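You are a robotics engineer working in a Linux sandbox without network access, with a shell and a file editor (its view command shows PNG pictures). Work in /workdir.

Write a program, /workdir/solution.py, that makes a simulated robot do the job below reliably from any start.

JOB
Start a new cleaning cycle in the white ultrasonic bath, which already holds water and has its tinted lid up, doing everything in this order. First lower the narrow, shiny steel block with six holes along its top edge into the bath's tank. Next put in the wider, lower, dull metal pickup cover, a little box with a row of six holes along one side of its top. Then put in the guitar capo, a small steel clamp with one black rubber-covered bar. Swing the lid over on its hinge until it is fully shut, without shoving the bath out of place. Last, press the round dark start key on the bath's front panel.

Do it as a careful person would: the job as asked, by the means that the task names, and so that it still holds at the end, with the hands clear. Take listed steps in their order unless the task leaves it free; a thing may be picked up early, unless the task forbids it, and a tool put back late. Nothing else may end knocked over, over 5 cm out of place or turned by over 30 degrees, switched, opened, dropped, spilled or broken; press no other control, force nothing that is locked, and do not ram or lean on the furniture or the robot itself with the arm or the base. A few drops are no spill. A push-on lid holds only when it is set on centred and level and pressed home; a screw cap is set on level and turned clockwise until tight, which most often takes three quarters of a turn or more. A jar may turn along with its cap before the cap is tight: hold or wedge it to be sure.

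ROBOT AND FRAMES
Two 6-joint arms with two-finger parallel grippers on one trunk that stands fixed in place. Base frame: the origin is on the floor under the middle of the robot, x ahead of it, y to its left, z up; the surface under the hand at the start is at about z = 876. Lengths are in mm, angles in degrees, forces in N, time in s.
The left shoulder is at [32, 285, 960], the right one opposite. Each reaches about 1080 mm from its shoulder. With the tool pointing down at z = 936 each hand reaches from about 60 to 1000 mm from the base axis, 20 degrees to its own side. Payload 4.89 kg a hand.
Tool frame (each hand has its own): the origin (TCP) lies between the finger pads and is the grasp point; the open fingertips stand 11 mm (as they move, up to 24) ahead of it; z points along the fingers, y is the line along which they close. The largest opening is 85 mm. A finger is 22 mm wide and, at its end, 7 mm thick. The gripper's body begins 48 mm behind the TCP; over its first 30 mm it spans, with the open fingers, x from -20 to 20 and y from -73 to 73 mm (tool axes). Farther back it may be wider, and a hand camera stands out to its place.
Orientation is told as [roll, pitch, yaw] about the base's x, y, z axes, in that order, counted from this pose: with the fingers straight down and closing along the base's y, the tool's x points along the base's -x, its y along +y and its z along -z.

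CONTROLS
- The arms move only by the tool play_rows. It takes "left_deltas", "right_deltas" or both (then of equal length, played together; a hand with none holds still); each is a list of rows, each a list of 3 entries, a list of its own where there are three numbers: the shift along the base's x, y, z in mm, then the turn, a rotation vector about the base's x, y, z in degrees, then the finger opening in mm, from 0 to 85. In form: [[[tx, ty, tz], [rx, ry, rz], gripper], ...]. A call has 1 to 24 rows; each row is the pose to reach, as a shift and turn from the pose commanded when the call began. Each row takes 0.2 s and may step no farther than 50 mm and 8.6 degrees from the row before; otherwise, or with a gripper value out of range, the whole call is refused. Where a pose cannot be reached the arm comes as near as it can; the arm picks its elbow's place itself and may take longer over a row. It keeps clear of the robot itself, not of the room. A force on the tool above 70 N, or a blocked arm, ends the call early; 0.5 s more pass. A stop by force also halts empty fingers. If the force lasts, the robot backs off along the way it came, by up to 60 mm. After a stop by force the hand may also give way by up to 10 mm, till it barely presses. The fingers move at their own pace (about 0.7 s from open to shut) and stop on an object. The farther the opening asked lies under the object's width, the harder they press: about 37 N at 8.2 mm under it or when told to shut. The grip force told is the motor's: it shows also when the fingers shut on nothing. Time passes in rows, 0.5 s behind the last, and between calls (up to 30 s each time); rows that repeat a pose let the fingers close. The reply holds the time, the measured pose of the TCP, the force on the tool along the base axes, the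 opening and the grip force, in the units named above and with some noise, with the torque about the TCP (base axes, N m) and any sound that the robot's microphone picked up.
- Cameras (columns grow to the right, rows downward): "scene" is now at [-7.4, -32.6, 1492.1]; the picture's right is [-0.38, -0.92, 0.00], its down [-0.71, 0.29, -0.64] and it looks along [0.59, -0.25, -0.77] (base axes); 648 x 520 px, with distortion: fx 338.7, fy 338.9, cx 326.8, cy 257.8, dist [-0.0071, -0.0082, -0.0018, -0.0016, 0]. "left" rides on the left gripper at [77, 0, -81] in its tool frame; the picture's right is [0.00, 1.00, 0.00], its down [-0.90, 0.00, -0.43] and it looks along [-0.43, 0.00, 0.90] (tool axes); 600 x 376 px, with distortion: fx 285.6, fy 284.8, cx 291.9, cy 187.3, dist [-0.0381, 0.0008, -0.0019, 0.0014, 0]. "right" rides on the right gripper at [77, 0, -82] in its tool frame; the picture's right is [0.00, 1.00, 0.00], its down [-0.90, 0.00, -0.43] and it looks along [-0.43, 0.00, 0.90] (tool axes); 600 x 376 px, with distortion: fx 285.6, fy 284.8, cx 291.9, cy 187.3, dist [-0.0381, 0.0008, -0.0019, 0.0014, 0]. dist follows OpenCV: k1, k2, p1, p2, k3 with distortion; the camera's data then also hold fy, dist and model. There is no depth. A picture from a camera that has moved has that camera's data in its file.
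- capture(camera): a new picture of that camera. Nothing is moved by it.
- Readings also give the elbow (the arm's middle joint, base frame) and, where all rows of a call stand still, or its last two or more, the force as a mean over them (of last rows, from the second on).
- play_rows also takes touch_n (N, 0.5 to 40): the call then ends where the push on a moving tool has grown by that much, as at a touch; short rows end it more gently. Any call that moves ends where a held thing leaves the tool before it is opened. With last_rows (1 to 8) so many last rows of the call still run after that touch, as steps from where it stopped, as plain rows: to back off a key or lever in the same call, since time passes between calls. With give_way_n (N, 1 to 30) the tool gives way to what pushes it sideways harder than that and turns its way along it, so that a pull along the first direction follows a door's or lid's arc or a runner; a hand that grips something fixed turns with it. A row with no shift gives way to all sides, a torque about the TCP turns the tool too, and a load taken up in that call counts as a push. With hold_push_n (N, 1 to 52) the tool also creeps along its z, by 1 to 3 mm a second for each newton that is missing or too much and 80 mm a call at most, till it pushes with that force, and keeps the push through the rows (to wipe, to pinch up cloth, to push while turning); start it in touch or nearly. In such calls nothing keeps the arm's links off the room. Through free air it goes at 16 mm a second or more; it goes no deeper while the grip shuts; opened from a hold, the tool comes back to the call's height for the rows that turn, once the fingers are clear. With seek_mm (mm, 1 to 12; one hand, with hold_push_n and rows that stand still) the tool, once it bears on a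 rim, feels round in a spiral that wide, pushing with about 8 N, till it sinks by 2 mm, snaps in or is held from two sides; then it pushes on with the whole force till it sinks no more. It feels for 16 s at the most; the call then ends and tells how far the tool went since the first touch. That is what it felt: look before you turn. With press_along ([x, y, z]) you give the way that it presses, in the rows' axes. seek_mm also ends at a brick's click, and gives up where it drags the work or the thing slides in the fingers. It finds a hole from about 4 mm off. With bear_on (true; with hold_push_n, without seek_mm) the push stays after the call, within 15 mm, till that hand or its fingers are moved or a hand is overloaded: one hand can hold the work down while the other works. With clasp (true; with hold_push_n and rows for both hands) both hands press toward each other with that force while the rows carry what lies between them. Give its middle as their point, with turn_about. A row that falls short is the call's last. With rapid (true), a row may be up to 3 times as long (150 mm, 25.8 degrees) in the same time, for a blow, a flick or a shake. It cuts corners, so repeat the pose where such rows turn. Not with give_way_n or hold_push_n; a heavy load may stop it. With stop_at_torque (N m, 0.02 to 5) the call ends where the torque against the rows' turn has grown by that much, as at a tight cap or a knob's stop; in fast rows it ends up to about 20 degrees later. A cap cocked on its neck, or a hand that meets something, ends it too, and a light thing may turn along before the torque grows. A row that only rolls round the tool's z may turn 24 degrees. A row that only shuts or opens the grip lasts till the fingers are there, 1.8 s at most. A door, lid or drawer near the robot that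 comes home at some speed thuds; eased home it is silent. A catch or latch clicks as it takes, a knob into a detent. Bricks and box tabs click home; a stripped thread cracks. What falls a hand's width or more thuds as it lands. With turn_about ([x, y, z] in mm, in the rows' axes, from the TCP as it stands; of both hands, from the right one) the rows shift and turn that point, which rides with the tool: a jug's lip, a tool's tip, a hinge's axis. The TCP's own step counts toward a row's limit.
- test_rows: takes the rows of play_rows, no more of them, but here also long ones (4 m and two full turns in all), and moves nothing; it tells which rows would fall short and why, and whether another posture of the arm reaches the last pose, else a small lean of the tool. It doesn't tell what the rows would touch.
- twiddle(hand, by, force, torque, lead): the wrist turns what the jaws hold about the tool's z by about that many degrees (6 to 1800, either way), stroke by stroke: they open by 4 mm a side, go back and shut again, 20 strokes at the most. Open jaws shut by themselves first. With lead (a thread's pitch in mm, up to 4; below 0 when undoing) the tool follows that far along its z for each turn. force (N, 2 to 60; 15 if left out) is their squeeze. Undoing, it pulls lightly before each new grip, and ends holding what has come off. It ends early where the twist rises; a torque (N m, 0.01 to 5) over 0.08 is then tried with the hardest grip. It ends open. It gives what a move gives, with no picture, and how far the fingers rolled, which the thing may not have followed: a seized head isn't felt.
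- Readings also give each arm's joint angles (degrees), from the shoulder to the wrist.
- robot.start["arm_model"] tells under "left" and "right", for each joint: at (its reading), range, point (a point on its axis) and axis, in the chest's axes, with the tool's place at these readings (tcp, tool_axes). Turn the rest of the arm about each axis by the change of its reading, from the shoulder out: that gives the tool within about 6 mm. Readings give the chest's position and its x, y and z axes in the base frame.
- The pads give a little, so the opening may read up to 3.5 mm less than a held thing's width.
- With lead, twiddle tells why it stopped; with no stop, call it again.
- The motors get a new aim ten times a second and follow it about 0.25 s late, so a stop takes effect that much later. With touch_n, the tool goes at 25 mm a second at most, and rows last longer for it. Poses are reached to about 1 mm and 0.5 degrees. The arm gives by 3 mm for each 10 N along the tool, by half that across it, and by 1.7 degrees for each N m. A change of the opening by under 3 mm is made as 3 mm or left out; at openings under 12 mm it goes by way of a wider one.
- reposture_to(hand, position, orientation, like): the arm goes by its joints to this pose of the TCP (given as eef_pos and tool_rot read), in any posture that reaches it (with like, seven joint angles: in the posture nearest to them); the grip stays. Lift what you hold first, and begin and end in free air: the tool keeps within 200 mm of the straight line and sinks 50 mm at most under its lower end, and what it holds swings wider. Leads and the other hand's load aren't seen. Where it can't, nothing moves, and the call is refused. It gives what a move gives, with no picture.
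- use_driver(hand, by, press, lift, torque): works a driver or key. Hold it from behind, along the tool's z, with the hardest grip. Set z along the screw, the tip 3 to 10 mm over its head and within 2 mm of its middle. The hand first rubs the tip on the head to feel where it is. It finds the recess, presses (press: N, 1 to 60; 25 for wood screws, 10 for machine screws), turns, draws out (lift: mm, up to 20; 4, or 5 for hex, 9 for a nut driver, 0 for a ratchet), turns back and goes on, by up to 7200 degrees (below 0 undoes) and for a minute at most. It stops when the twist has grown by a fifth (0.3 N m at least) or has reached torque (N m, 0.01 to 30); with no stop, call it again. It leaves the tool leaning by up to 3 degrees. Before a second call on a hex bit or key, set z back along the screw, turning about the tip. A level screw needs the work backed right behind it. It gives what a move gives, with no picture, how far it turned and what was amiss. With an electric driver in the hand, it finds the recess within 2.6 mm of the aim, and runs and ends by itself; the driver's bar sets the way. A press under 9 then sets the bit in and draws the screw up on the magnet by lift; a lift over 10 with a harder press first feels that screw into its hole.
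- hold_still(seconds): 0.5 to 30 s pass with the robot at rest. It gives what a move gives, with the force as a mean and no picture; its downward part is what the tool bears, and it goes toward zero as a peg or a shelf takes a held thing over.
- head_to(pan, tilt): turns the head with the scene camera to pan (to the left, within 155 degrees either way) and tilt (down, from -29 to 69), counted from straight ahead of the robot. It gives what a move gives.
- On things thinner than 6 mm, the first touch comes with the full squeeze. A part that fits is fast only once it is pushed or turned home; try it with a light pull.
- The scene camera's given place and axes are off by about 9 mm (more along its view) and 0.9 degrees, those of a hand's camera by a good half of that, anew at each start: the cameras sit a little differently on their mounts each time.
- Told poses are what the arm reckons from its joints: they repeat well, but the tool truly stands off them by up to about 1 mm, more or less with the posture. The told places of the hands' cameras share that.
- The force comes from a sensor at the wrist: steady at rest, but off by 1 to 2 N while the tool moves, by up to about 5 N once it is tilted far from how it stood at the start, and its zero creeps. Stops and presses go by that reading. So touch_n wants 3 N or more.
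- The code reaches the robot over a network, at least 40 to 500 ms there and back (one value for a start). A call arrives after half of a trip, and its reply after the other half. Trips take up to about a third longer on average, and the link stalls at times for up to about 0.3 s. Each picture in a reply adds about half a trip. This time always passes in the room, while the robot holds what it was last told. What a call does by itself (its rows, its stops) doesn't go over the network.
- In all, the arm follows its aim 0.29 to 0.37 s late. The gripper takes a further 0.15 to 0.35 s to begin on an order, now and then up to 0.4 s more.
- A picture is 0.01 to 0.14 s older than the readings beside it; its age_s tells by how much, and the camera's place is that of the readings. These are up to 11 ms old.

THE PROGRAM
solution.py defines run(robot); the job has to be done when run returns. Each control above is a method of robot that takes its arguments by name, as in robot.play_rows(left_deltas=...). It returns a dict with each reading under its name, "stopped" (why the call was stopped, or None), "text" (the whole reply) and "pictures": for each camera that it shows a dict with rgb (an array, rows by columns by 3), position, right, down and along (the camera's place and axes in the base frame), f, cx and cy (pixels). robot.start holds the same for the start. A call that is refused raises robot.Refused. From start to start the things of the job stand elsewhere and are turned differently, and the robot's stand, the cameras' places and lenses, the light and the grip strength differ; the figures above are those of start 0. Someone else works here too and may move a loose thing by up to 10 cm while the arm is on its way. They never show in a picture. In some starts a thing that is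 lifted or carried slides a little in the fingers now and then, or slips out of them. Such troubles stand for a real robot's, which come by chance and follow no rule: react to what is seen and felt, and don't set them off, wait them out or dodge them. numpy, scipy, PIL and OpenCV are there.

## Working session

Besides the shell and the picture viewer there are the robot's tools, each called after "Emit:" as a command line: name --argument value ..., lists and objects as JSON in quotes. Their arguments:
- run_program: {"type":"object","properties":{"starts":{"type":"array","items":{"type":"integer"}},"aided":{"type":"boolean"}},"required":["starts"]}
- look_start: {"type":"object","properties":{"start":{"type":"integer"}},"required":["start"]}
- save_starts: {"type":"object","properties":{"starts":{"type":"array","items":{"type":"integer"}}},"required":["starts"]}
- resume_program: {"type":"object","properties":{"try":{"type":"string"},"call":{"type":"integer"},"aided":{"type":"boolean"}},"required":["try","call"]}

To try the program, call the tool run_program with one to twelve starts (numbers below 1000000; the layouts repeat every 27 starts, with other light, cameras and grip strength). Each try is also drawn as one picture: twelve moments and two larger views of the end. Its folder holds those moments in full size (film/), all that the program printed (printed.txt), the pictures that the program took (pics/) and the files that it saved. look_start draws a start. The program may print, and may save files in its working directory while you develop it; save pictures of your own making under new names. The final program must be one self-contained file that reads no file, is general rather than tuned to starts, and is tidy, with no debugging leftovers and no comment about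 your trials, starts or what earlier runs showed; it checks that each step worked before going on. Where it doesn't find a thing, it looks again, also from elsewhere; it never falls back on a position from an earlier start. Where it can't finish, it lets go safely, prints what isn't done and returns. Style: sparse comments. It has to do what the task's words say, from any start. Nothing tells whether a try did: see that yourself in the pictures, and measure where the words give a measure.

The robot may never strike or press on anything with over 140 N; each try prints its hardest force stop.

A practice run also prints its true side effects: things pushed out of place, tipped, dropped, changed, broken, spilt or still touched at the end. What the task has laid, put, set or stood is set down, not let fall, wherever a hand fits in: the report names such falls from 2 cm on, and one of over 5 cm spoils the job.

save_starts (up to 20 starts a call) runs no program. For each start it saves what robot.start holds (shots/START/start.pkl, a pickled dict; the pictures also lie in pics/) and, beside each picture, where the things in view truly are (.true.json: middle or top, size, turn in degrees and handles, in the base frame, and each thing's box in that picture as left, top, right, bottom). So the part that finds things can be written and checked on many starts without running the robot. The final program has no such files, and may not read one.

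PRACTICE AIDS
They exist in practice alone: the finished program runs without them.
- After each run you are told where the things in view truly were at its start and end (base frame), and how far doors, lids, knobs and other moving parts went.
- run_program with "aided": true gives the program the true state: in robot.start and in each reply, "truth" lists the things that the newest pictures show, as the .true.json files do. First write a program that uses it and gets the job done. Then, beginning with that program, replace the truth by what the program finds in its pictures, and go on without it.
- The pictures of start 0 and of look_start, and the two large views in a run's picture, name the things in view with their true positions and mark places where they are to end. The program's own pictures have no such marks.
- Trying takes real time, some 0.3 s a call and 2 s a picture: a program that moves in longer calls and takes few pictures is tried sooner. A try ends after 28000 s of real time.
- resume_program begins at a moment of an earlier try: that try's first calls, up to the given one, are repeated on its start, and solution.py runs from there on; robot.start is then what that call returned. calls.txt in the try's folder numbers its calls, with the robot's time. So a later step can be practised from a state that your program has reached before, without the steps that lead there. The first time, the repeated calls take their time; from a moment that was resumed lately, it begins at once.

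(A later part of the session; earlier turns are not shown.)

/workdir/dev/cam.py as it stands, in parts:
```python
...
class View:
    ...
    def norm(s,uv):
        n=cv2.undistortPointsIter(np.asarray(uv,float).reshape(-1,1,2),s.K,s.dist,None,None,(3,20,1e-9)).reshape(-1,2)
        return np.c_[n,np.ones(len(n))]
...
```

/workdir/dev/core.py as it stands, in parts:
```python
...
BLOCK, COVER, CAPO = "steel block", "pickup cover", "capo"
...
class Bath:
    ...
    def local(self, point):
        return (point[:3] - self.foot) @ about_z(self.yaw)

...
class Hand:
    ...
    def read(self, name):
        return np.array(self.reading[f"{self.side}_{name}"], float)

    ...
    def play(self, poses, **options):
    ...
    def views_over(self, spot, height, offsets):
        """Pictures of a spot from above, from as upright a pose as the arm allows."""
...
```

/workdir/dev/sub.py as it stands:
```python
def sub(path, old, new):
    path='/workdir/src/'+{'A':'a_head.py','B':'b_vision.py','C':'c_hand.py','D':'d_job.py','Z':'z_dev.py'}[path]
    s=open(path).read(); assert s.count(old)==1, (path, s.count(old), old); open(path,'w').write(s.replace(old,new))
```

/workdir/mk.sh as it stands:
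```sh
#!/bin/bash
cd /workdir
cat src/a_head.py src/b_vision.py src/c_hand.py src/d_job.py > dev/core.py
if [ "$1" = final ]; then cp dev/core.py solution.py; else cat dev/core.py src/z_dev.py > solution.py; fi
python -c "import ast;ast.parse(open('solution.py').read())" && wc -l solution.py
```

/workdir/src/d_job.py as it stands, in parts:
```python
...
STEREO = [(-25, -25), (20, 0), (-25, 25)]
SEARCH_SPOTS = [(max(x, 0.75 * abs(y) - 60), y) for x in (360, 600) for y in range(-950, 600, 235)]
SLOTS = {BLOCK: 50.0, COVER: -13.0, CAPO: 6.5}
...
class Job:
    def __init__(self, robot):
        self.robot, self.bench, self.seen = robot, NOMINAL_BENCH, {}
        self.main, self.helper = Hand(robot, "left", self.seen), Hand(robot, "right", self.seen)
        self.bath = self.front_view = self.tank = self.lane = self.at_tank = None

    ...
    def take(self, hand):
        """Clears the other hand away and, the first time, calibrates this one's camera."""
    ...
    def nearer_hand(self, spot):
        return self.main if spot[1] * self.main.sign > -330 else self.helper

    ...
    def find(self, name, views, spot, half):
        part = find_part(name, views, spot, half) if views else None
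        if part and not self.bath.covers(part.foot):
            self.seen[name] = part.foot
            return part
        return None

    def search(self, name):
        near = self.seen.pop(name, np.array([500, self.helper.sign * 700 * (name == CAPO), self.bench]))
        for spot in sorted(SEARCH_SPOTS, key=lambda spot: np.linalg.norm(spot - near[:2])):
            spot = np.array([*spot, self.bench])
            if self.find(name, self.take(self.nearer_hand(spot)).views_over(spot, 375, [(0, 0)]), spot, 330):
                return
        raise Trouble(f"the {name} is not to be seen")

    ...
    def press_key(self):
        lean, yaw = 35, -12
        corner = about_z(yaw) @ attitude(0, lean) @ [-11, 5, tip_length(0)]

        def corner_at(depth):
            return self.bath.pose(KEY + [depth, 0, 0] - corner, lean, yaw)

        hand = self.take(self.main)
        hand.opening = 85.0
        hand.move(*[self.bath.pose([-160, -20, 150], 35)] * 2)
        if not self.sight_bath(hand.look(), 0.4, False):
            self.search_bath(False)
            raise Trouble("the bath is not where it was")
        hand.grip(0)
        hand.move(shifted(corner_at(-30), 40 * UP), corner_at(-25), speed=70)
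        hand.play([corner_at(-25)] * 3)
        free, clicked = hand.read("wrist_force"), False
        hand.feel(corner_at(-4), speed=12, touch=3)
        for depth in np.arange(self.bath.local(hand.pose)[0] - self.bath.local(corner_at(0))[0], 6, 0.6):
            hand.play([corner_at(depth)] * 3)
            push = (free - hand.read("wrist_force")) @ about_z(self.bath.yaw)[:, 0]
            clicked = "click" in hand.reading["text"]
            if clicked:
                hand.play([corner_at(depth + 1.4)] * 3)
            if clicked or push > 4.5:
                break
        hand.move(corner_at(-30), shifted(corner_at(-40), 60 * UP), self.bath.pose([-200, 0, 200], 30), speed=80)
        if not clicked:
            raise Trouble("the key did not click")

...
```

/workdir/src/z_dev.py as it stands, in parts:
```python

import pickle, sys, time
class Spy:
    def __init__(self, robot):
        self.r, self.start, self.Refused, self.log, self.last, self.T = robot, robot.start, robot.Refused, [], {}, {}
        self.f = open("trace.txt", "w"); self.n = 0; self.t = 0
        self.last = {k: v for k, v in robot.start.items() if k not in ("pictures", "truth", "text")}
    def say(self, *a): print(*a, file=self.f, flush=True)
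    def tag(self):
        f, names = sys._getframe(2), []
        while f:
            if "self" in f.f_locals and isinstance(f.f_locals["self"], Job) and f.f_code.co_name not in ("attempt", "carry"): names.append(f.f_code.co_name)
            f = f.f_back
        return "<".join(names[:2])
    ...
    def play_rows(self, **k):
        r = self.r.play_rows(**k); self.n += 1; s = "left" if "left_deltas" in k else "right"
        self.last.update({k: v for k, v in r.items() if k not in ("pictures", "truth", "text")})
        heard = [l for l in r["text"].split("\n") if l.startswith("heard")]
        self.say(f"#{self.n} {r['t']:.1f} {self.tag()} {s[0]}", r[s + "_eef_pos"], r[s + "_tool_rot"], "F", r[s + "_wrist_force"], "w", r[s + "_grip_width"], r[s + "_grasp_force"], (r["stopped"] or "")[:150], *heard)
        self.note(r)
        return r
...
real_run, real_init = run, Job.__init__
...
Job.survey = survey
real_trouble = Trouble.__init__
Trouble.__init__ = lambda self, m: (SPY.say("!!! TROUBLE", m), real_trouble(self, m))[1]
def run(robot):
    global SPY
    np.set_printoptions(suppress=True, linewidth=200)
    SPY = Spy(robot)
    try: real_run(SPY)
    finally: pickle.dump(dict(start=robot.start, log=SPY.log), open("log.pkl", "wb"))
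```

View /workdir/v/a.jpg

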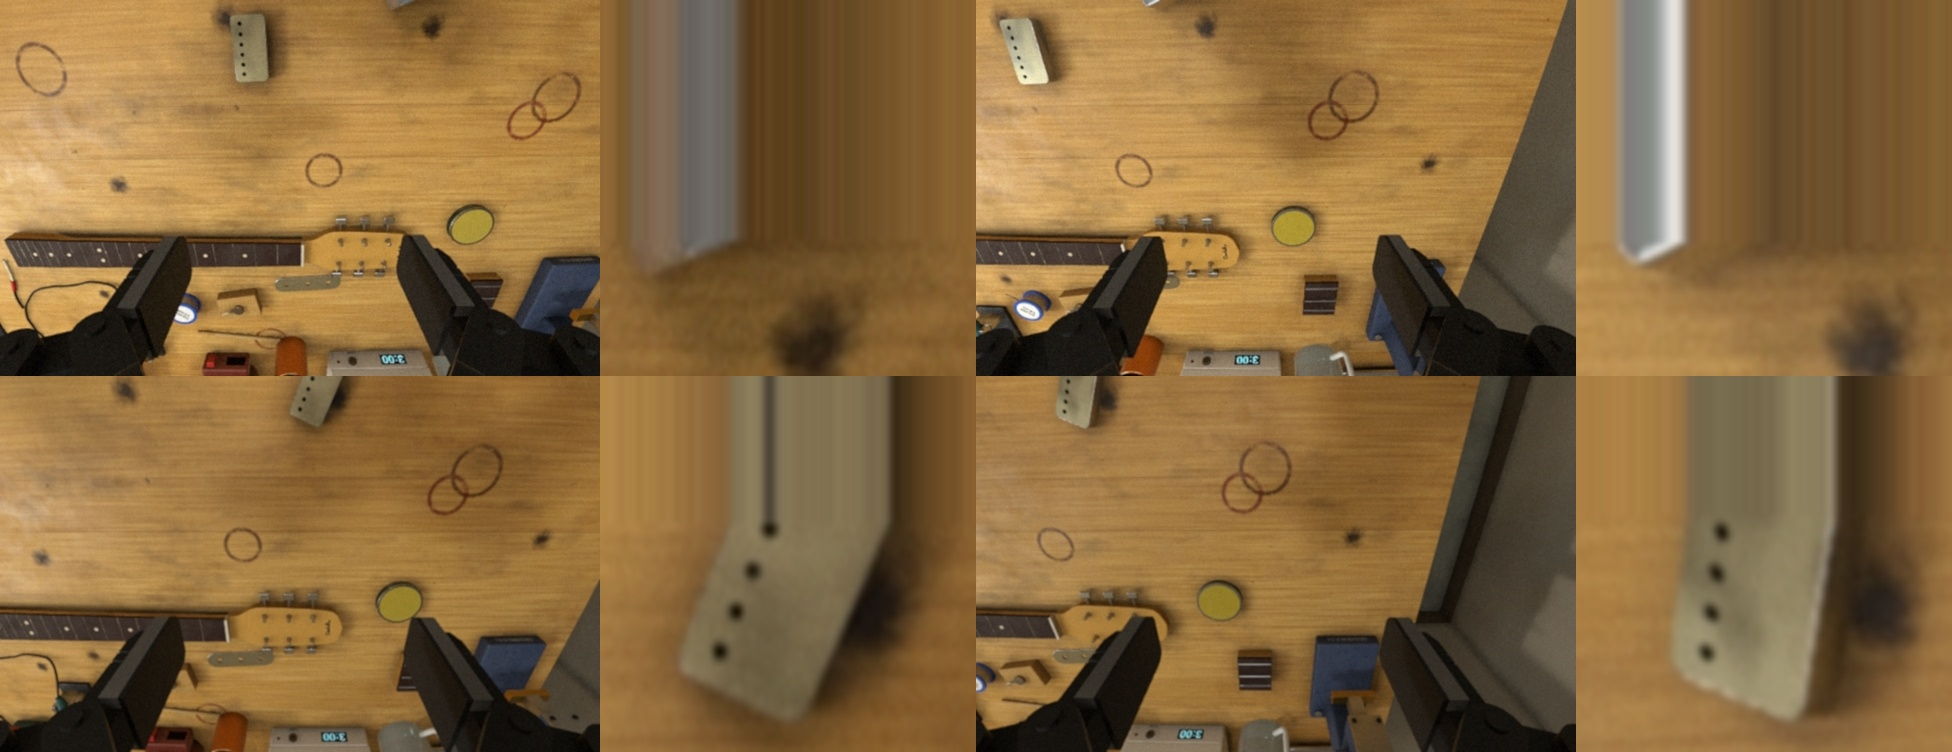

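```bash
cd /workdir; for r in 118 120 129 116; do echo == $r; grep -A1 "press_key" runs/016_start$r/trace.txt | grep -v '^--' | tail -11 | cut -c1-130; done; for r in 116 118 124 125 128; do echo == $r; grep -B6 -A14 TROUBLE runs/016_start$r/trace.txt | grep "TRUE pick\|TRUE trem\|TROUBLE\|pick<\|lower<\|lift<" | cut -c1-150; done
```

```text
== 118
#203 433.7 press_key l [814.4, 38.5, 913.6] [-0.2, -35.4, -11.8] F [0.2, -0.6, -0.4] w 0.0 17.1 
#204 435.5 press_key l [815.7, 38.8, 914.0] [0.5, -34.9, -12.7] F [0.0, -0.2, -0.1] w 0.0 16.9 
#205 437.2 press_key l [815.7, 38.9, 914.1] [-0.1, -34.9, -11.8] F [0.4, -0.4, -0.3] w 0.0 16.8 
#206 439.0 press_key l [816.2, 38.5, 913.3] [-0.1, -34.9, -12.3] F [0.6, -0.5, -0.4] w 0.0 17.1 
#207 440.8 press_key l [816.2, 38.5, 913.3] [-0.1, -34.9, -12.3] F [0.4, -0.4, -0.3] w 0.0 16.7 
#208 442.6 press_key l [817.9, 38.8, 913.8] [0.3, -35.2, -12.2] F [-0.7, 0.2, -0.1] w 0.0 16.9  heard: click
      TRUE start key [842.0, 40.0, 902.0] 0.4
#209 444.3 press_key l [818.3, 38.7, 913.9] [0.3, -35.2, -12.1] F [-0.7, 0.5, -0.2] w 0.0 16.9 
      TRUE tremolo block [916.0, 139.0, 943.0] -180.0 0
#210 448.4 press_key l [712.7, 89.1, 1074.4] [-0.4, -30.0, -0.4] F [0.5, -0.7, -0.3] w 0.0 17.2 
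      TRUE start key [842.0, 40.0, 902.0] -0.0
== 120
#187 332.4 press_key l [864.6, 92.4, 913.6] [-0.3, -35.1, -11.7] F [-1.4, -0.1, 0.5] w 0.0 22.5 
#188 333.9 press_key l [865.6, 92.0, 913.2] [0.3, -35.1, -12.1] F [-1.5, -0.2, 0.7] w 0.0 22.7 
#189 335.3 press_key l [865.7, 92.1, 913.3] [-0.1, -34.8, -11.8] F [-1.5, 0.1, 0.4] w 0.0 22.8 
#190 336.7 press_key l [865.7, 92.1, 913.2] [-0.1, -34.8, -11.8] F [-1.9, -0.3, 0.2] w 0.0 22.7 
#191 338.2 press_key l [867.0, 91.8, 914.1] [-0.1, -35.3, -11.9] F [-1.7, -0.1, 0.1] w 0.0 22.9 
#192 339.6 press_key l [868.0, 91.8, 913.5] [-0.1, -34.8, -11.8] F [-2.2, -0.1, 1.2] w 0.0 22.4  heard: click
      TRUE start key [892.0, 90.0, 902.0] 0.5
#193 341.0 press_key l [868.3, 92.5, 913.5] [0.3, -35.1, -12.1] F [-2.8, 0.6, 0.3] w 0.0 22.7 
      TRUE start key [893.0, 90.0, 902.0] 1.0
#194 344.9 press_key l [760.1, 141.7, 1075.1] [0.0, -30.0, 0.2] F [-1.1, 0.2, -0.3] w 0.0 23.1 
      TRUE start key [892.0, 90.0, 902.0] -0.0
== 129
#191 324.7 press_key l [865.3, 38.8, 914.0] [0.1, -35.0, -11.8] F [3.9, -1.5, -1.3] w 0.0 33.0 
#192 326.1 press_key l [865.5, 39.9, 914.1] [-0.3, -35.0, -11.3] F [3.8, -1.5, -1.3] w 0.0 32.4 
#193 327.5 press_key l [866.7, 39.9, 913.8] [-0.3, -35.0, -11.2] F [3.9, -1.7, -1.4] w 0.0 32.0 
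#194 328.9 press_key l [866.6, 39.9, 913.8] [0.3, -35.0, -12.1] F [4.0, -1.4, -1.5] w 0.0 31.8 
#195 330.3 press_key l [867.4, 39.5, 914.7] [0.3, -35.0, -12.1] F [3.7, -1.3, -1.2] w 0.0 32.4 
#196 331.7 press_key l [868.2, 39.0, 914.0] [-0.3, -35.0, -11.3] F [2.7, -1.4, -0.9] w 0.0 32.3  heard: click
      TRUE start key [893.0, 40.0, 902.0] 0.5
#197 333.1 press_key l [868.9, 39.4, 914.2] [-0.3, -34.9, -11.2] F [2.5, -0.6, -1.3] w 0.0 32.5 
      TRUE start key [893.0, 40.0, 902.0] 1.1
#198 336.9 press_key l [760.3, 89.4, 1075.7] [0.2, -30.4, -0.1] F [3.9, -0.9, -1.8] w 0.0 32.4 
      TRUE start key [892.0, 40.0, 902.0] -0.0
== 116
#207 334.7 press_key l [878.4, 316.4, 913.7] [-0.2, -35.0, -7.4] F [-1.4, -0.4, -0.3] w 0.0 26.2 
#208 336.0 press_key l [879.3, 316.2, 913.7] [0.4, -35.0, -7.8] F [-1.0, -0.1, -0.4] w 0.0 25.8 
#209 337.4 press_key l [879.3, 316.3, 913.7] [-0.3, -35.0, -7.4] F [-1.5, 0.1, -0.4] w 0.0 25.8 
#210 338.8 press_key l [880.0, 315.6, 913.8] [-0.2, -35.0, -7.4] F [-1.3, 0.1, -0.6] w 0.0 25.8 
#211 340.1 press_key l [880.8, 315.4, 914.2] [0.4, -35.0, -7.7] F [-1.7, 0.5, -0.1] w 0.0 25.6 
#212 341.5 press_key l [881.4, 316.2, 913.6] [-0.3, -35.0, -7.4] F [-2.5, 0.1, -0.2] w 0.0 26.0  heard: click
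      TRUE start key [906.0, 318.0, 902.0] 0.5
#213 342.8 press_key l [882.6, 316.1, 913.4] [0.4, -34.9, -7.7] F [-2.9, 0.3, -0.6] w 0.0 25.9 
      TRUE start key [907.0, 318.0, 902.0] 1.5
#214 346.6 press_key l [771.7, 358.3, 1075.5] [-0.2, -30.2, 4.7] F [-0.3, -0.3, -0.8] w 0.0 25.6 
      TRUE start key [905.0, 318.0, 902.0] -0.0
== 116
#67 95.0 pick<fetch l [448.9, 161.3, 956.7] [-0.1, -23.0, 1.3] F [-0.6, -0.3, 0.8] w 56.4 0.0 
#68 97.7 pick<fetch l [448.5, 160.8, 907.4] [0.0, -23.0, 1.4] F [-0.6, 0.0, 0.7] w 56.4 0.0 
      TRUE pickup cover [458.0, 246.0, 885.0] 7.0 0
#69 100.1 pick<fetch l [448.5, 160.8, 907.4] [0.0, -23.1, 1.4] F [-0.5, 0.0, 0.5] w 0.0 32.6 
#70 102.3 pick<fetch l [448.5, 160.8, 907.4] [0.0, -23.0, 1.4] F [-0.7, 0.0, 0.3] w 56.4 0.1 
!!! TROUBLE the grip on the pickup cover missed
== 118
#65 124.7 pick<fetch l [417.5, 225.4, 962.5] [-0.1, -23.1, -66.0] F [0.8, 0.1, -0.2] w 55.9 0.0 
      TRUE pickup cover [403.0, 213.0, 885.0] -68.0 1
#66 pic 20 pick<fetch
      TRUE pickup cover [359.0, 189.0, 885.0] -46.0 0
!!! TROUBLE the pickup cover is not where it was
== 124
#42 53.1 pick<fetch l [396.2, 138.5, 976.9] [0.0, -22.9, -40.0] F [-0.2, -0.2, 1.2] w 32.5 0.0 
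#43 55.8 pick<fetch l [397.5, 138.6, 927.7] [0.0, -22.9, -40.0] F [0.3, -0.2, 0.5] w 32.5 0.0 
#44 57.5 pick<fetch l [397.5, 138.5, 927.7] [0.0, -22.9, -40.0] F [0.5, -0.4, 0.7] w 13.9 23.6 
      TRUE tremolo block [401.0, 135.0, 894.0] 139.0 2
#45 59.4 lift<fetch l [397.2, 138.8, 987.9] [0.0, -22.9, -40.0] F [0.6, 0.1, 0.0] w 0.0 19.3 stopped in row 4 (left hand): the held thing left the too
      TRUE tremolo block [401.0, 135.0, 894.0] 140.0 0
!!! TROUBLE the steel block slipped out of the fingers
#56 75.7 pick<fetch l [397.7, 138.5, 982.1] [0.2, -22.6, -40.0] F [0.3, 0.2, 0.7] w 32.0 0.0 
#57 pic 18 pick<fetch
#83 117.9 pick<fetch l [317.3, -32.4, 957.4] [-0.1, -23.0, 81.9] F [-1.1, -0.4, 0.1] w 55.9 0.1 
#84 120.8 pick<fetch l [316.4, -32.7, 906.5] [-0.1, -23.0, 81.4] F [-0.9, 0.1, 0.3] w 55.9 0.0 
      TRUE pickup cover [369.0, -88.0, 885.0] 56.0 0
#85 123.0 pick<fetch l [316.3, -32.7, 906.5] [0.1, -23.0, 81.3] F [-1.1, 0.0, 0.2] w 0.0 18.5 
#86 125.1 pick<fetch l [316.3, -32.7, 906.5] [0.1, -23.0, 81.3] F [-1.0, -0.4, 0.2] w 55.9 0.1 
!!! TROUBLE the grip on the pickup cover missed
== 125
#65 108.3 pick<fetch l [369.7, 136.4, 962.8] [0.0, -23.1, 70.2] F [-0.7, -1.4, 0.6] w 56.1 0.1 
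#66 pic 20 pick<fetch
#67 109.9 pick<fetch l [369.6, 136.3, 958.0] [0.0, -23.1, 70.3] F [-0.8, -0.9, 0.5] w 56.1 0.0 
#68 113.3 pick<fetch l [370.3, 135.5, 909.5] [0.1, -23.1, 70.2] F [-1.2, -1.1, 1.4] w 56.1 0.3 stopped in row 11 (left hand): the force on the tool ch
      TRUE pickup cover [320.0, 157.0, 885.0] 71.0 0
!!! TROUBLE the fingers met something beside the pickup cover
== 128
#42 65.9 pick<fetch l [330.7, 128.0, 976.9] [-0.2, -22.8, 83.5] F [0.7, 1.1, 0.1] w 32.0 0.0 
#43 69.0 pick<fetch l [329.8, 128.7, 926.7] [-0.1, -22.7, 83.3] F [1.4, 0.9, 0.8] w 32.0 0.1 
#44 70.9 pick<fetch l [329.9, 128.4, 926.7] [0.0, -22.8, 83.3] F [0.9, 1.1, -0.3] w 14.0 33.3 
#45 72.8 lift<fetch l [329.4, 128.8, 986.5] [0.2, -23.2, 83.7] F [0.1, 0.6, -0.5] w 0.0 26.8 stopped in row 4 (left hand): the held thing left the too
      TRUE tremolo block [336.0, 96.0, 895.0] -59.0 2
!!! TROUBLE the steel block slipped out of the fingers
      TRUE tremolo block [336.0, 96.0, 894.0] -58.0 0
#56 92.8 pick<fetch l [333.8, 99.5, 982.0] [0.1, -22.9, -58.3] F [-0.5, 0.1, -0.3] w 32.4 0.1 
```

```bash
cd /workdir/dev; python - <<'E'
from sub import sub
sub('D','for x in (360, 600) for y','for x in (250, 490) for y')
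sub('D','''        near = self.seen.pop(name, np.array([500, self.helper.sign * 700 * (name == CAPO), self.bench]))
        for spot in sorted(SEARCH_SPOTS, key=lambda spot: np.linalg.norm(spot - near[:2])):
            spot = np.array([*spot, self.bench])
            if self.find(name, self.take(self.nearer_hand(spot)).views_over(spot, 375, [(0, 0)]), spot, 330):
                return
''','''        near = self.seen.pop(name, np.array([400, -650] if name == CAPO else [250, 0]))
        height, offset = next(self.vantages)
        for spot in sorted(SEARCH_SPOTS, key=lambda spot: np.linalg.norm(spot - near[:2])):
            spot = np.array([*spot, self.bench])
            if self.find(name, self.take(self.nearer_hand(spot)).views_over(spot, height, [offset]), spot, 330):
                return
''')
sub('D','''        self.bath = self.front_view''','''        self.vantages = itertools.cycle([(375, (0, 0)), (345, (40, 80)), (400, (20, 40))])
        self.bath = self.front_view''')
sub('D','''            clicked = "click" in hand.reading["text"]
            if clicked:
                hand.play([corner_at(depth + 1.4)] * 3)
            if clicked or push > 4.5:
                break
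''','''            if not clicked and "click" in hand.reading["text"]:
                clicked, bottom = True, depth + 2.3
            if depth > bottom or push > (3.2 if clicked else 4.5):
                break
''')
sub('D','''        free, clicked = hand.read("wrist_force"), False
''','''        free, clicked, bottom = hand.read("wrist_force"), False, 6
''')
sub('D','''corner_at(0))[0], 6, 0.6):''','''corner_at(0))[0], 9, 0.6):''')
sub('Z','''        r = self.r.play_rows(**k); self.n += 1; s = "left" if "left_deltas" in k else "right"
''','''        s = "left" if "left_deltas" in k else "right"; hand = JOB.main if s == "left" else JOB.helper; rows = k[s + "_deltas"]
        if DROPS and hand.held and "touch_n" not in k and self.tag() in ("lower<load", "set_down<fetch") and self.drops.get(hand.held.part.name, 0) < DROPS and len(rows) > 3:
            at = int(self.rng.integers(0, 26))
            if at < len(rows) and (JOB.at_tank != hand.held.part.name or len(rows) > 12 or at < 3):
                self.drops[hand.held.part.name] = self.drops.get(hand.held.part.name, 0) + 1
                rows = rows[:at] + [[r[0], r[1], hand.held.width + 25] for r in rows[at:at + 3]]
                r = self.r.play_rows(**{s + "_deltas": rows}); self.n += 2; self.say("FORCED DROP", hand.held.part.name, at, JOB.bath.local(np.array(r[s + "_eef_pos"])).round())
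                k = {s + "_deltas": [[[0, 0, 0], [0, 0, 0], 0]] * 4}; self.n -= 1
        r = self.r.play_rows(**k); self.n += 1
''')
sub('Z','''        self.f = open("trace.txt", "w")''','''        self.drops, self.rng = {}, np.random.default_rng(int(robot.start["pictures"]["scene"]["rgb"].sum()))
        self.f = open("trace.txt", "w")''')
sub('Z','''import pickle, sys, time
''','''import pickle, sys, time
DROPS = 2
''')
sub('Z','''real_trouble = Trouble''','''real_search = Job.search
def search(self, name):
    if DROPS and SPY.drops.get(name) and not SPY.__dict__.get("full"): raise SystemExit("lost " + name)
    return real_search(self, name)
Job.search = search
if DROPS: Job.shut_lid = Job.press_key = lambda self: None
real_trouble = Trouble''')
sub('Z','''    try: real_run(SPY)
''','''    try: real_run(SPY)
    except SystemExit as e: print(e)
''')
E
cd ..; ./mk.sh
```

```text
1150 solution.py
```

Emit:
run_program --starts '[130,132,133,134,109,110,136,137]' --aided true

```text
start 130: the program ran to its end; ended at 84 s after 66 calls; force stops 0; side effects: trem block was dropped, not set down; picture: runs/017_start130/film.png
truly, at the start (base frame, mm): tremolo block middle [235.0, 366.0, 894.0], turned 111.0 degrees; ultrasonic bath middle [910.0, 390.0, 929.0], turned -90.0 degrees; pickup cover middle [293.0, 178.0, 885.0], turned -179.0 degrees; capo middle [401.0, -499.0, 885.0], turned -34.0 degrees; bath lid middle [962.0, 390.0, 1052.0], turned to 75.0 degrees (shut 0.0, open 100.0); start key middle [842.0, 340.0, 902.0], slid to -0.0 (shut 0.0, open 2.0); guitar neck middle [580.0, 93.0, 891.0], turned 90.0 degrees
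truly, at the end (base frame, mm): tremolo block middle [312.0, 550.0, 883.0], turned -7.0 degrees; ultrasonic bath middle [910.0, 390.0, 929.0], turned -90.0 degrees; pickup cover middle [293.0, 178.0, 885.0], turned -179.0 degrees; capo middle [401.0, -499.0, 885.0], turned -34.0 degrees; bath lid middle [962.0, 390.0, 1052.0], turned to 75.0 degrees (shut 0.0, open 100.0); start key middle [842.0, 340.0, 902.0], slid to -0.0 (shut 0.0, open 2.0); fourth tuning key middle [527.0, 370.0, 886.0], turned to -0.0 degrees (shut 0.0, open 360.0); oiling tin middle [540.0, 500.0, 882.0], turned -90.0 degrees; fifth tuning key middle [527.0, 334.0, 886.0], turned to -0.0 degrees (shut 0.0, open 360.0); sixth tuning key middle [527.0, 298.0, 886.0], turned to -0.0 degrees (shut 0.0, open 360.0); third tuning key middle [633.0, 370.0, 886.0], turned to 0.0 degrees (shut 0.0, open 360.0); second tuning key middle [633.0, 334.0, 886.0], turned to 0.0 degrees (shut 0.0, open 360.0); capo jaw middle [397.0, -495.0, 885.0], turned to -0.0 degrees (shut 10.0, open -8.0); first tuning key middle [633.0, 298.0, 886.0], turned to 0.0 degrees (shut 0.0, open 360.0); fret middle [680.0, 550.0, 900.0], slid to 0.0 (shut 0.0, open 2.0); fretting test block middle [680.0, 550.0, 888.0], turned -90.0 degrees
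truly, parts that move: bath lid turns from 0 (shut) to 100 (open) degrees: 75 at the start, 75 to 75 on the way, 75 at the end; start key slides from 0 (shut) to 2 (open) mm: -0 at the start, -0 to -0 on the way, -0 at the end; capo jaw turns from 10 (shut) to -8 (open) degrees: -0 at the start, -0 to -0 on the way, -0 at the end; sixth tuning key turns from 0 (shut) to 360 (open) degrees: -0 at the start, -0 to -0 on the way, -0 at the end; fifth tuning key turns from 0 (shut) to 360 (open) degrees: -0 at the start, -0 to -0 on the way, -0 at the end; first tuning key turns from 0 (shut) to 360 (open) degrees: 0 at the start, 0 to 0 on the way, 0 at the end; fourth tuning key turns from 0 (shut) to 360 (open) degrees: -0 at the start, -0 to -0 on the way, -0 at the end; second tuning key turns from 0 (shut) to 360 (open) degrees: 0 at the start, 0 to 0 on the way, 0 at the end
Trouble: the steel block slipped out of the fingers.
lost steel block

start 132: the program ran to its end; ended at 430 s after 231 calls; force stops 0; side effects: capo was dropped, not set down; capo was let fall 6 cm into its place; picture: runs/017_start132/film.png
truly, at the start (base frame, mm): tremolo block middle [359.0, -204.0, 894.0], turned -85.0 degrees; ultrasonic bath middle [910.0, 40.0, 929.0], turned -90.0 degrees; pickup cover middle [262.0, 16.0, 885.0], turned 156.0 degrees; capo middle [624.0, -893.0, 885.0], turned -90.0 degrees; bath lid middle [962.0, 40.0, 1052.0], turned to 75.0 degrees (shut 0.0, open 100.0); start key middle [842.0, -10.0, 902.0], slid to -0.0 (shut 0.0, open 2.0); press lever middle [734.0, 318.0, 1142.0], turned to -0.0 degrees (shut 0.0, open 110.0); oiling tin middle [540.0, 150.0, 882.0], turned -90.0 degrees; fourth tuning key middle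 [527.0, 20.0, 886.0], turned to -0.0 degrees (shut 0.0, open 360.0); press ram middle [670.0, 350.0, 1012.0], slid to 0.0 (shut 0.0, open 24.0); fifth tuning key middle [527.0, -16.0, 886.0], turned to -0.0 degrees (shut 0.0, open 360.0); sixth tuning key middle [527.0, -52.0, 886.0], turned to -0.0 degrees (shut 0.0, open 360.0); fret middle [680.0, 200.0, 900.0], slid to 0.0 (shut 0.0, open 2.0); third tuning key middle [633.0, 20.0, 886.0], turned to 0.0 degrees (shut 0.0, open 360.0); fretting test block middle [680.0, 200.0, 888.0], turned -90.0 degrees; second tuning key middle [633.0, -16.0, 886.0], turned to 0.0 degrees (shut 0.0, open 360.0)
truly, at the end (base frame, mm): tremolo block middle [914.0, 90.0, 943.0], turned 0.0 degrees; ultrasonic bath middle [910.0, 40.0, 929.0], turned -90.0 degrees; capo middle [383.0, -533.0, 892.0], turned -117.0 degrees; bath lid middle [962.0, 40.0, 1052.0], turned to 74.7 degrees (shut 0.0, open 100.0); start key middle [842.0, -10.0, 902.0], slid to -0.0 (shut 0.0, open 2.0); capo jaw middle [386.0, -529.0, 895.0], turned to -0.4 degrees (shut 10.0, open -8.0); guitar neck middle [580.0, -257.0, 891.0], turned 90.0 degrees; felt rubbing block middle [520.0, -660.0, 891.0], turned -10.0 degrees; solder spool middle [704.0, -328.0, 890.0], turned -130.0 degrees; press ram middle [670.0, 350.0, 1012.0], slid to 0.0 (shut 0.0, open 24.0); iron lead middle [728.0, -560.0, 883.0]
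truly, parts that move: bath lid turns from 0 (shut) to 100 (open) degrees: 75 at the start, 74.7 to 75 on the way, 74.7 at the end; start key slides from 0 (shut) to 2 (open) mm: -0 at the start, -0 to -0 on the way, -0 at the end; press lever turns from 0 (shut) to 110 (open) degrees: -0 at the start, -0 to -0 on the way, -0 at the end; fourth tuning key turns from 0 (shut) to 360 (open) degrees: -0 at the start, -0 to -0 on the way, -0 at the end; press ram slides from 0 (shut) to 24 (open) mm: 0 at the start, 0 to 0 on the way, 0 at the end; fifth tuning key turns from 0 (shut) to 360 (open) degrees: -0 at the start, -0 to -0 on the way, -0 at the end; sixth tuning key turns from 0 (shut) to 360 (open) degrees: -0 at the start, -0 to -0 on the way, -0 at the end; fret slides from 0 (shut) to 2 (open) mm: 0 at the start, 0 to 0 on the way, 0 at the end
Trouble: the steel block slipped out of the fingers.
Trouble: the pickup cover slipped out of the fingers.
Trouble: the capo slipped out of the fingers.
Trouble: the capo slipped out of the fingers.
lost capo

start 133: the program ran to its end; ended at 346 s after 232 calls; force stops 0; side effects: none; picture: runs/017_start133/film.png
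truly, at the start (base frame, mm): tremolo block middle [275.0, 15.0, 894.0], turned -25.0 degrees; ultrasonic bath middle [910.0, 90.0, 929.0], turned -90.0 degrees; pickup cover middle [467.0, -30.0, 885.0], turned -103.0 degrees; capo middle [671.0, -695.0, 885.0], turned 173.0 degrees; bath lid middle [962.0, 90.0, 1052.0], turned to 75.0 degrees (shut 0.0, open 100.0); start key middle [842.0, 40.0, 902.0], slid to -0.0 (shut 0.0, open 2.0); press lever middle [734.0, 368.0, 1142.0], turned to -0.0 degrees (shut 0.0, open 110.0); oiling tin middle [540.0, 200.0, 882.0], turned -90.0 degrees; press ram middle [670.0, 400.0, 1012.0], slid to 0.0 (shut 0.0, open 24.0); fourth tuning key middle [527.0, 70.0, 886.0], turned to -0.0 degrees (shut 0.0, open 360.0); fifth tuning key middle [527.0, 34.0, 886.0], turned to -0.0 degrees (shut 0.0, open 360.0); sixth tuning key middle [527.0, -2.0, 886.0], turned to -0.0 degrees (shut 0.0, open 360.0); fret middle [680.0, 250.0, 900.0], slid to 0.0 (shut 0.0, open 2.0); third tuning key middle [633.0, 70.0, 886.0], turned to 0.0 degrees (shut 0.0, open 360.0); fretting test block middle [680.0, 250.0, 888.0], turned -90.0 degrees
truly, at the end (base frame, mm): tremolo block middle [915.0, 140.0, 943.0], turned 0.0 degrees; ultrasonic bath middle [910.0, 90.0, 929.0], turned -90.0 degrees; bath lid middle [962.0, 90.0, 1052.0], turned to 74.6 degrees (shut 0.0, open 100.0); start key middle [842.0, 40.0, 902.0], slid to -0.0 (shut 0.0, open 2.0); felt rubbing block middle [520.0, -610.0, 891.0], turned -10.0 degrees; press ram middle [670.0, 400.0, 1012.0], slid to 0.0 (shut 0.0, open 24.0); press lever middle [734.0, 368.0, 1142.0], turned to -0.0 degrees (shut 0.0, open 110.0)
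truly, parts that move: bath lid turns from 0 (shut) to 100 (open) degrees: 75 at the start, 74.6 to 75 on the way, 74.6 at the end; start key slides from 0 (shut) to 2 (open) mm: -0 at the start, -0 to -0 on the way, -0 at the end; press lever turns from 0 (shut) to 110 (open) degrees: -0 at the start, -0 to -0 on the way, -0 at the end; press ram slides from 0 (shut) to 24 (open) mm: 0 at the start, 0 to 0 on the way, 0 at the end; fourth tuning key turns from 0 (shut) to 360 (open) degrees: -0 at the start, -0 to -0 on the way, -0 at the end; fifth tuning key turns from 0 (shut) to 360 (open) degrees: -0 at the start, -0 to -0 on the way, -0 at the end; sixth tuning key turns from 0 (shut) to 360 (open) degrees: -0 at the start, -0 to -0 on the way, -0 at the end; fret slides from 0 (shut) to 2 (open) mm: 0 at the start, 0 to 0 on the way, 0 at the end
Trouble: the steel block slipped out of the fingers.
Trouble: the steel block slipped out of the fingers.
Trouble: the pickup cover slipped out of the fingers.
Trouble: the capo slipped out of the fingers.
Done.

start 134: the program ran to its end; ended at 78 s after 56 calls; force stops 0; side effects: trem block was dropped, not set down; tremolo block was let fall 7 cm into its place; picture: runs/017_start134/film.png
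truly, at the start (base frame, mm): tremolo block middle [314.0, -103.0, 894.0], turned 103.0 degrees; ultrasonic bath middle [910.0, 140.0, 929.0], turned -90.0 degrees; pickup cover middle [446.0, 243.0, 885.0], turned 135.0 degrees; capo middle [517.0, -684.0, 885.0], turned 4.0 degrees; bath lid middle [962.0, 140.0, 1052.0], turned to 75.0 degrees (shut 0.0, open 100.0); start key middle [842.0, 90.0, 902.0], slid to -0.0 (shut 0.0, open 2.0); fourth tuning key middle [527.0, 120.0, 886.0], turned to -0.0 degrees (shut 0.0, open 360.0); fifth tuning key middle [527.0, 84.0, 886.0], turned to -0.0 degrees (shut 0.0, open 360.0); guitar neck middle [580.0, -157.0, 891.0], turned 90.0 degrees; sixth tuning key middle [527.0, 48.0, 886.0], turned to -0.0 degrees (shut 0.0, open 360.0); oiling tin middle [540.0, 250.0, 882.0], turned -90.0 degrees
truly, at the end (base frame, mm): tremolo block middle [564.0, 207.0, 883.0], turned -174.0 degrees; ultrasonic bath middle [910.0, 140.0, 929.0], turned -90.0 degrees; pickup cover middle [446.0, 243.0, 885.0], turned 135.0 degrees; capo middle [517.0, -684.0, 885.0], turned 4.0 degrees; bath lid middle [962.0, 140.0, 1052.0], turned to 75.0 degrees (shut 0.0, open 100.0); start key middle [842.0, 90.0, 902.0], slid to -0.0 (shut 0.0, open 2.0); press lever middle [734.0, 418.0, 1142.0], turned to -0.0 degrees (shut 0.0, open 110.0); oiling tin middle [536.0, 258.0, 882.0], turned -90.0 degrees; fret middle [680.0, 300.0, 900.0], slid to 0.0 (shut 0.0, open 2.0); third tuning key middle [633.0, 120.0, 886.0], turned to 0.0 degrees (shut 0.0, open 360.0); fourth tuning key middle [527.0, 120.0, 886.0], turned to -0.0 degrees (shut 0.0, open 360.0); fretting test block middle [680.0, 300.0, 888.0], turned -90.0 degrees; press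 ram middle [670.0, 450.0, 1012.0], slid to 0.0 (shut 0.0, open 24.0); second tuning key middle [633.0, 84.0, 886.0], turned to 0.0 degrees (shut 0.0, open 360.0); fifth tuning key middle [527.0, 84.0, 886.0], turned to -0.0 degrees (shut 0.0, open 360.0); first tuning key middle [633.0, 48.0, 886.0], turned to 0.0 degrees (shut 0.0, open 360.0)
truly, parts that move: bath lid turns from 0 (shut) to 100 (open) degrees: 75 at the start, 75 to 75 on the way, 75 at the end; start key slides from 0 (shut) to 2 (open) mm: -0 at the start, -0 to -0 on the way, -0 at the end; fourth tuning key turns from 0 (shut) to 360 (open) degrees: -0 at the start, -0 to -0 on the way, -0 at the end; fifth tuning key turns from 0 (shut) to 360 (open) degrees: -0 at the start, -0 to -0 on the way, -0 at the end; sixth tuning key turns from 0 (shut) to 360 (open) degrees: -0 at the start, -0 to -0 on the way, -0 at the end; capo jaw turns from 10 (shut) to -8 (open) degrees: -0 at the start, -0 to -0 on the way, -0 at the end; second tuning key turns from 0 (shut) to 360 (open) degrees: 0 at the start, 0 to 0 on the way, 0 at the end; third tuning key turns from 0 (shut) to 360 (open) degrees: 0 at the start, 0 to 0 on the way, 0 at the end
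Trouble: the steel block slipped out of the fingers.
lost steel block

start 109: the program ran to its end; ended at 66 s after 56 calls; force stops 0; side effects: trem block was dropped, not set down; tremolo block was let fall 5 cm into its place; picture: runs/017_start109/film.png
truly, at the start (base frame, mm): tremolo block middle [451.0, 295.0, 894.0], turned 23.0 degrees; ultrasonic bath middle [910.0, 190.0, 929.0], turned -90.0 degrees; pickup cover middle [417.0, 80.0, 885.0], turned 39.0 degrees; capo middle [596.0, -909.0, 885.0], turned -77.0 degrees; bath lid middle [962.0, 190.0, 1052.0], turned to 75.0 degrees (shut 0.0, open 100.0); start key middle [842.0, 140.0, 902.0], slid to -0.0 (shut 0.0, open 2.0); guitar neck middle [580.0, -107.0, 891.0], turned 90.0 degrees; fourth tuning key middle [527.0, 170.0, 886.0], turned to -0.0 degrees (shut 0.0, open 360.0); fifth tuning key middle [527.0, 134.0, 886.0], turned to -0.0 degrees (shut 0.0, open 360.0); sixth tuning key middle [527.0, 98.0, 886.0], turned to -0.0 degrees (shut 0.0, open 360.0); solder spool middle [703.0, -178.0, 890.0], turned -130.0 degrees; jack soldering jig middle [700.0, -70.0, 891.0], turned -80.0 degrees
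truly, at the end (base frame, mm): tremolo block middle [494.0, 251.0, 883.0], turned -10.0 degrees; ultrasonic bath middle [910.0, 190.0, 929.0], turned -90.0 degrees; pickup cover middle [417.0, 80.0, 885.0], turned 39.0 degrees; capo middle [596.0, -909.0, 885.0], turned -77.0 degrees; bath lid middle [962.0, 190.0, 1052.0], turned to 75.0 degrees (shut 0.0, open 100.0); start key middle [842.0, 140.0, 902.0], slid to -0.0 (shut 0.0, open 2.0); oiling tin middle [543.0, 303.0, 882.0], turned -90.0 degrees; fourth tuning key middle [527.0, 170.0, 886.0], turned to -0.0 degrees (shut 0.0, open 360.0); third tuning key middle [633.0, 170.0, 886.0], turned to 0.0 degrees (shut 0.0, open 360.0); press lever middle [734.0, 468.0, 1142.0], turned to -0.0 degrees (shut 0.0, open 110.0); fifth tuning key middle [527.0, 134.0, 886.0], turned to -0.0 degrees (shut 0.0, open 360.0); fret middle [680.0, 350.0, 900.0], slid to 0.0 (shut 0.0, open 2.0); second tuning key middle [633.0, 134.0, 886.0], turned to 0.0 degrees (shut 0.0, open 360.0); fretting test block middle [680.0, 350.0, 888.0], turned -90.0 degrees; press ram middle [670.0, 500.0, 1012.0], slid to 0.0 (shut 0.0, open 24.0); sixth tuning key middle [527.0, 98.0, 886.0], turned to -0.0 degrees (shut 0.0, open 360.0)
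truly, parts that move: bath lid turns from 0 (shut) to 100 (open) degrees: 75 at the start, 75 to 75 on the way, 75 at the end; start key slides from 0 (shut) to 2 (open) mm: -0 at the start, -0 to -0 on the way, -0 at the end; fourth tuning key turns from 0 (shut) to 360 (open) degrees: -0 at the start, -0 to -0 on the way, -0 at the end; fifth tuning key turns from 0 (shut) to 360 (open) degrees: -0 at the start, -0 to -0 on the way, -0 at the end; sixth tuning key turns from 0 (shut) to 360 (open) degrees: -0 at the start, -0 to -0 on the way, -0 at the end; first tuning key turns from 0 (shut) to 360 (open) degrees: 0 at the start, 0 to 0 on the way, 0 at the end; second tuning key turns from 0 (shut) to 360 (open) degrees: 0 at the start, 0 to 0 on the way, 0 at the end; third tuning key turns from 0 (shut) to 360 (open) degrees: 0 at the start, 0 to 0 on the way, 0 at the end
Trouble: the steel block slipped out of the fingers.
lost steel block

start 110: the program ran to its end; ended at 73 s after 61 calls; force stops 0; side effects: trem block was dropped, not set down; tremolo block was let fall 9 cm into its place; picture: runs/017_start110/film.png
truly, at the start (base frame, mm): tremolo block middle [361.0, -90.0, 894.0], turned -90.0 degrees; ultrasonic bath middle [966.0, 65.0, 929.0], turned -102.0 degrees; pickup cover middle [373.0, 253.0, 885.0], turned 94.0 degrees; capo middle [567.0, -721.0, 885.0], turned 173.0 degrees; bath lid middle [1016.0, 54.0, 1052.0], turned to 74.0 degrees (shut 0.0, open 100.0); start key middle [889.0, 31.0, 902.0], slid to -0.0 (shut 0.0, open 2.0); press lever middle [734.0, 368.0, 1142.0], turned to -0.0 degrees (shut 0.0, open 110.0); fourth tuning key middle [527.0, 70.0, 886.0], turned to -0.0 degrees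 (shut 0.0, open 360.0); oiling tin middle [540.0, 200.0, 882.0], turned -90.0 degrees; fifth tuning key middle [527.0, 34.0, 886.0], turned to -0.0 degrees (shut 0.0, open 360.0); sixth tuning key middle [527.0, -2.0, 886.0], turned to -0.0 degrees (shut 0.0, open 360.0); press ram middle [670.0, 400.0, 1012.0], slid to 0.0 (shut 0.0, open 24.0); third tuning key middle [633.0, 70.0, 886.0], turned to 0.0 degrees (shut 0.0, open 360.0); second tuning key middle [633.0, 34.0, 886.0], turned to 0.0 degrees (shut 0.0, open 360.0); fret middle [680.0, 250.0, 900.0], slid to 0.0 (shut 0.0, open 2.0); first tuning key middle [633.0, -2.0, 886.0], turned to 0.0 degrees (shut 0.0, open 360.0)
truly, at the end (base frame, mm): tremolo block middle [769.0, 122.0, 883.0], turned -31.0 degrees; ultrasonic bath middle [966.0, 65.0, 929.0], turned -102.0 degrees; pickup cover middle [373.0, 253.0, 885.0], turned 94.0 degrees; capo middle [567.0, -721.0, 885.0], turned 173.0 degrees; bath lid middle [1016.0, 54.0, 1052.0], turned to 74.0 degrees (shut 0.0, open 100.0); start key middle [889.0, 31.0, 902.0], slid to -0.0 (shut 0.0, open 2.0); press lever middle [734.0, 368.0, 1142.0], turned to -0.0 degrees (shut 0.0, open 110.0); water jug middle [852.0, 271.0, 941.0], turned -30.0 degrees; press ram middle [670.0, 400.0, 1012.0], slid to 0.0 (shut 0.0, open 24.0); fretting test block middle [680.0, 250.0, 888.0], turned -90.0 degrees; third tuning key middle [633.0, 70.0, 886.0], turned to 0.0 degrees (shut 0.0, open 360.0); second tuning key middle [633.0, 34.0, 886.0], turned to 0.0 degrees (shut 0.0, open 360.0); first tuning key middle [633.0, -2.0, 886.0], turned to 0.0 degrees (shut 0.0, open 360.0); oiling tin middle [540.0, 200.0, 882.0], turned -90.0 degrees; hide glue cup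 middle [830.0, -80.0, 913.0], turned -90.0 degrees; control plate middle [660.0, -50.0, 877.0], turned -86.0 degrees
truly, parts that move: bath lid turns from 0 (shut) to 100 (open) degrees: 74 at the start, 74 to 74 on the way, 74 at the end; start key slides from 0 (shut) to 2 (open) mm: -0 at the start, -0 to -0 on the way, -0 at the end; press lever turns from 0 (shut) to 110 (open) degrees: -0 at the start, -0 to -0 on the way, -0 at the end; fourth tuning key turns from 0 (shut) to 360 (open) degrees: -0 at the start, -0 to -0 on the way, -0 at the end; fifth tuning key turns from 0 (shut) to 360 (open) degrees: -0 at the start, -0 to -0 on the way, -0 at the end; sixth tuning key turns from 0 (shut) to 360 (open) degrees: -0 at the start, -0 to -0 on the way, -0 at the end; press ram slides from 0 (shut) to 24 (open) mm: 0 at the start, 0 to 0 on the way, 0 at the end; third tuning key turns from 0 (shut) to 360 (open) degrees: 0 at the start, 0 to 0 on the way, 0 at the end
Trouble: the steel block slipped out of the fingers.
lost steel block

start 136: the program ran to its end; ended at 394 s after 248 calls; force stops 0; side effects: none; picture: runs/017_start136/film.png
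truly, at the start (base frame, mm): tremolo block middle [451.0, 295.0, 894.0], turned 23.0 degrees; ultrasonic bath middle [910.0, 190.0, 929.0], turned -90.0 degrees; pickup cover middle [417.0, 80.0, 885.0], turned 39.0 degrees; capo middle [596.0, -909.0, 885.0], turned -76.0 degrees; bath lid middle [962.0, 190.0, 1052.0], turned to 75.0 degrees (shut 0.0, open 100.0); start key middle [842.0, 140.0, 902.0], slid to -0.0 (shut 0.0, open 2.0); fourth tuning key middle [527.0, 170.0, 886.0], turned to -0.0 degrees (shut 0.0, open 360.0); fifth tuning key middle [527.0, 134.0, 886.0], turned to -0.0 degrees (shut 0.0, open 360.0); sixth tuning key middle [527.0, 98.0, 886.0], turned to -0.0 degrees (shut 0.0, open 360.0); oiling tin middle [540.0, 300.0, 882.0], turned -90.0 degrees; third tuning key middle [633.0, 170.0, 886.0], turned to 0.0 degrees (shut 0.0, open 360.0); second tuning key middle [633.0, 134.0, 886.0], turned to 0.0 degrees (shut 0.0, open 360.0); first tuning key middle [633.0, 98.0, 886.0], turned to 0.0 degrees (shut 0.0, open 360.0); press lever middle [734.0, 468.0, 1142.0], turned to -0.0 degrees (shut 0.0, open 110.0); fret middle [680.0, 350.0, 900.0], slid to 0.0 (shut 0.0, open 2.0); press ram middle [670.0, 500.0, 1012.0], slid to 0.0 (shut 0.0, open 24.0)
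truly, at the end (base frame, mm): tremolo block middle [915.0, 241.0, 943.0], turned 0.0 degrees; ultrasonic bath middle [910.0, 190.0, 929.0], turned -90.0 degrees; bath lid middle [962.0, 190.0, 1052.0], turned to 74.6 degrees (shut 0.0, open 100.0); start key middle [842.0, 140.0, 902.0], slid to -0.0 (shut 0.0, open 2.0); felt rubbing block middle [520.0, -510.0, 891.0], turned -10.0 degrees; press ram middle [670.0, 500.0, 1012.0], slid to 0.0 (shut 0.0, open 24.0); press lever middle [734.0, 468.0, 1142.0], turned to -0.0 degrees (shut 0.0, open 110.0)
truly, parts that move: bath lid turns from 0 (shut) to 100 (open) degrees: 75 at the start, 74.6 to 75 on the way, 74.6 at the end; start key slides from 0 (shut) to 2 (open) mm: -0 at the start, -0 to -0 on the way, -0 at the end; fourth tuning key turns from 0 (shut) to 360 (open) degrees: -0 at the start, -0 to -0 on the way, -0 at the end; fifth tuning key turns from 0 (shut) to 360 (open) degrees: -0 at the start, -0 to -0 on the way, -0 at the end; sixth tuning key turns from 0 (shut) to 360 (open) degrees: -0 at the start, -0 to -0 on the way, -0 at the end; third tuning key turns from 0 (shut) to 360 (open) degrees: 0 at the start, 0 to 0 on the way, 0 at the end; second tuning key turns from 0 (shut) to 360 (open) degrees: 0 at the start, 0 to 0 on the way, 0 at the end; first tuning key turns from 0 (shut) to 360 (open) degrees: 0 at the start, 0 to 0 on the way, 0 at the end
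Trouble: the steel block slipped out of the fingers.
Trouble: the pickup cover slipped out of the fingers.
Trouble: the capo slipped out of the fingers.
Trouble: the capo slipped out of the fingers.
Done.

start 137: the program ran to its end; ended at 315 s after 203 calls; force stops 0; side effects: capo was dropped, not set down; capo was let fall 5 cm into its place; picture: runs/017_start137/film.png
truly, at the start (base frame, mm): tremolo block middle [361.0, -90.0, 894.0], turned -90.0 degrees; ultrasonic bath middle [966.0, 65.0, 929.0], turned -102.0 degrees; pickup cover middle [373.0, 253.0, 885.0], turned 94.0 degrees; capo middle [567.0, -721.0, 885.0], turned 173.0 degrees; bath lid middle [1016.0, 54.0, 1052.0], turned to 74.0 degrees (shut 0.0, open 100.0); start key middle [889.0, 31.0, 902.0], slid to -0.0 (shut 0.0, open 2.0); fourth tuning key middle [527.0, 70.0, 886.0], turned to -0.0 degrees (shut 0.0, open 360.0); fifth tuning key middle [527.0, 34.0, 886.0], turned to -0.0 degrees (shut 0.0, open 360.0); sixth tuning key middle [527.0, -2.0, 886.0], turned to -0.0 degrees (shut 0.0, open 360.0); oiling tin middle [540.0, 200.0, 882.0], turned -90.0 degrees
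truly, at the end (base frame, mm): tremolo block middle [982.0, 113.0, 943.0], turned -12.0 degrees; ultrasonic bath middle [966.0, 65.0, 929.0], turned -102.0 degrees; capo middle [394.0, -111.0, 892.0], turned 168.0 degrees; start key middle [889.0, 31.0, 902.0], slid to -0.0 (shut 0.0, open 2.0); capo jaw middle [400.0, -112.0, 894.0], turned to 0.8 degrees (shut 10.0, open -8.0); sixth tuning key middle [527.0, -2.0, 886.0], turned to -0.0 degrees (shut 0.0, open 360.0); fifth tuning key middle [527.0, 34.0, 886.0], turned to -0.0 degrees (shut 0.0, open 360.0); fourth tuning key middle [527.0, 70.0, 886.0], turned to -0.0 degrees (shut 0.0, open 360.0); first tuning key middle [633.0, -2.0, 886.0], turned to 0.0 degrees (shut 0.0, open 360.0); second tuning key middle [633.0, 34.0, 886.0], turned to 0.0 degrees (shut 0.0, open 360.0); third tuning key middle [633.0, 70.0, 886.0], turned to 0.0 degrees (shut 0.0, open 360.0); oiling tin middle [540.0, 200.0, 882.0], turned -90.0 degrees; control plate middle [660.0, -50.0, 877.0], turned -86.0 degrees; guitar neck middle [580.0, -207.0, 891.0], turned 90.0 degrees; felt rubbing block middle [520.0, -610.0, 891.0], turned -10.0 degrees; jack soldering jig middle [700.0, -170.0, 891.0], turned -80.0 degrees
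truly, parts that move: bath lid turns from 0 (shut) to 100 (open) degrees: 74 at the start, 73.8 to 74 on the way, 73.8 at the end; start key slides from 0 (shut) to 2 (open) mm: -0 at the start, -0 to -0 on the way, -0 at the end; fourth tuning key turns from 0 (shut) to 360 (open) degrees: -0 at the start, -0 to -0 on the way, -0 at the end; fifth tuning key turns from 0 (shut) to 360 (open) degrees: -0 at the start, -0 to -0 on the way, -0 at the end; sixth tuning key turns from 0 (shut) to 360 (open) degrees: -0 at the start, -0 to -0 on the way, -0 at the end; capo jaw turns from 10 (shut) to -8 (open) degrees: -0 at the start, -0 to 0.8 on the way, 0.8 at the end; third tuning key turns from 0 (shut) to 360 (open) degrees: 0 at the start, 0 to 0 on the way, 0 at the end; second tuning key turns from 0 (shut) to 360 (open) degrees: 0 at the start, 0 to 0 on the way, 0 at the end
Trouble: the steel block slipped out of the fingers.
Trouble: the steel block slipped out of the fingers.
Trouble: the capo slipped out of the fingers.
lost capo
```

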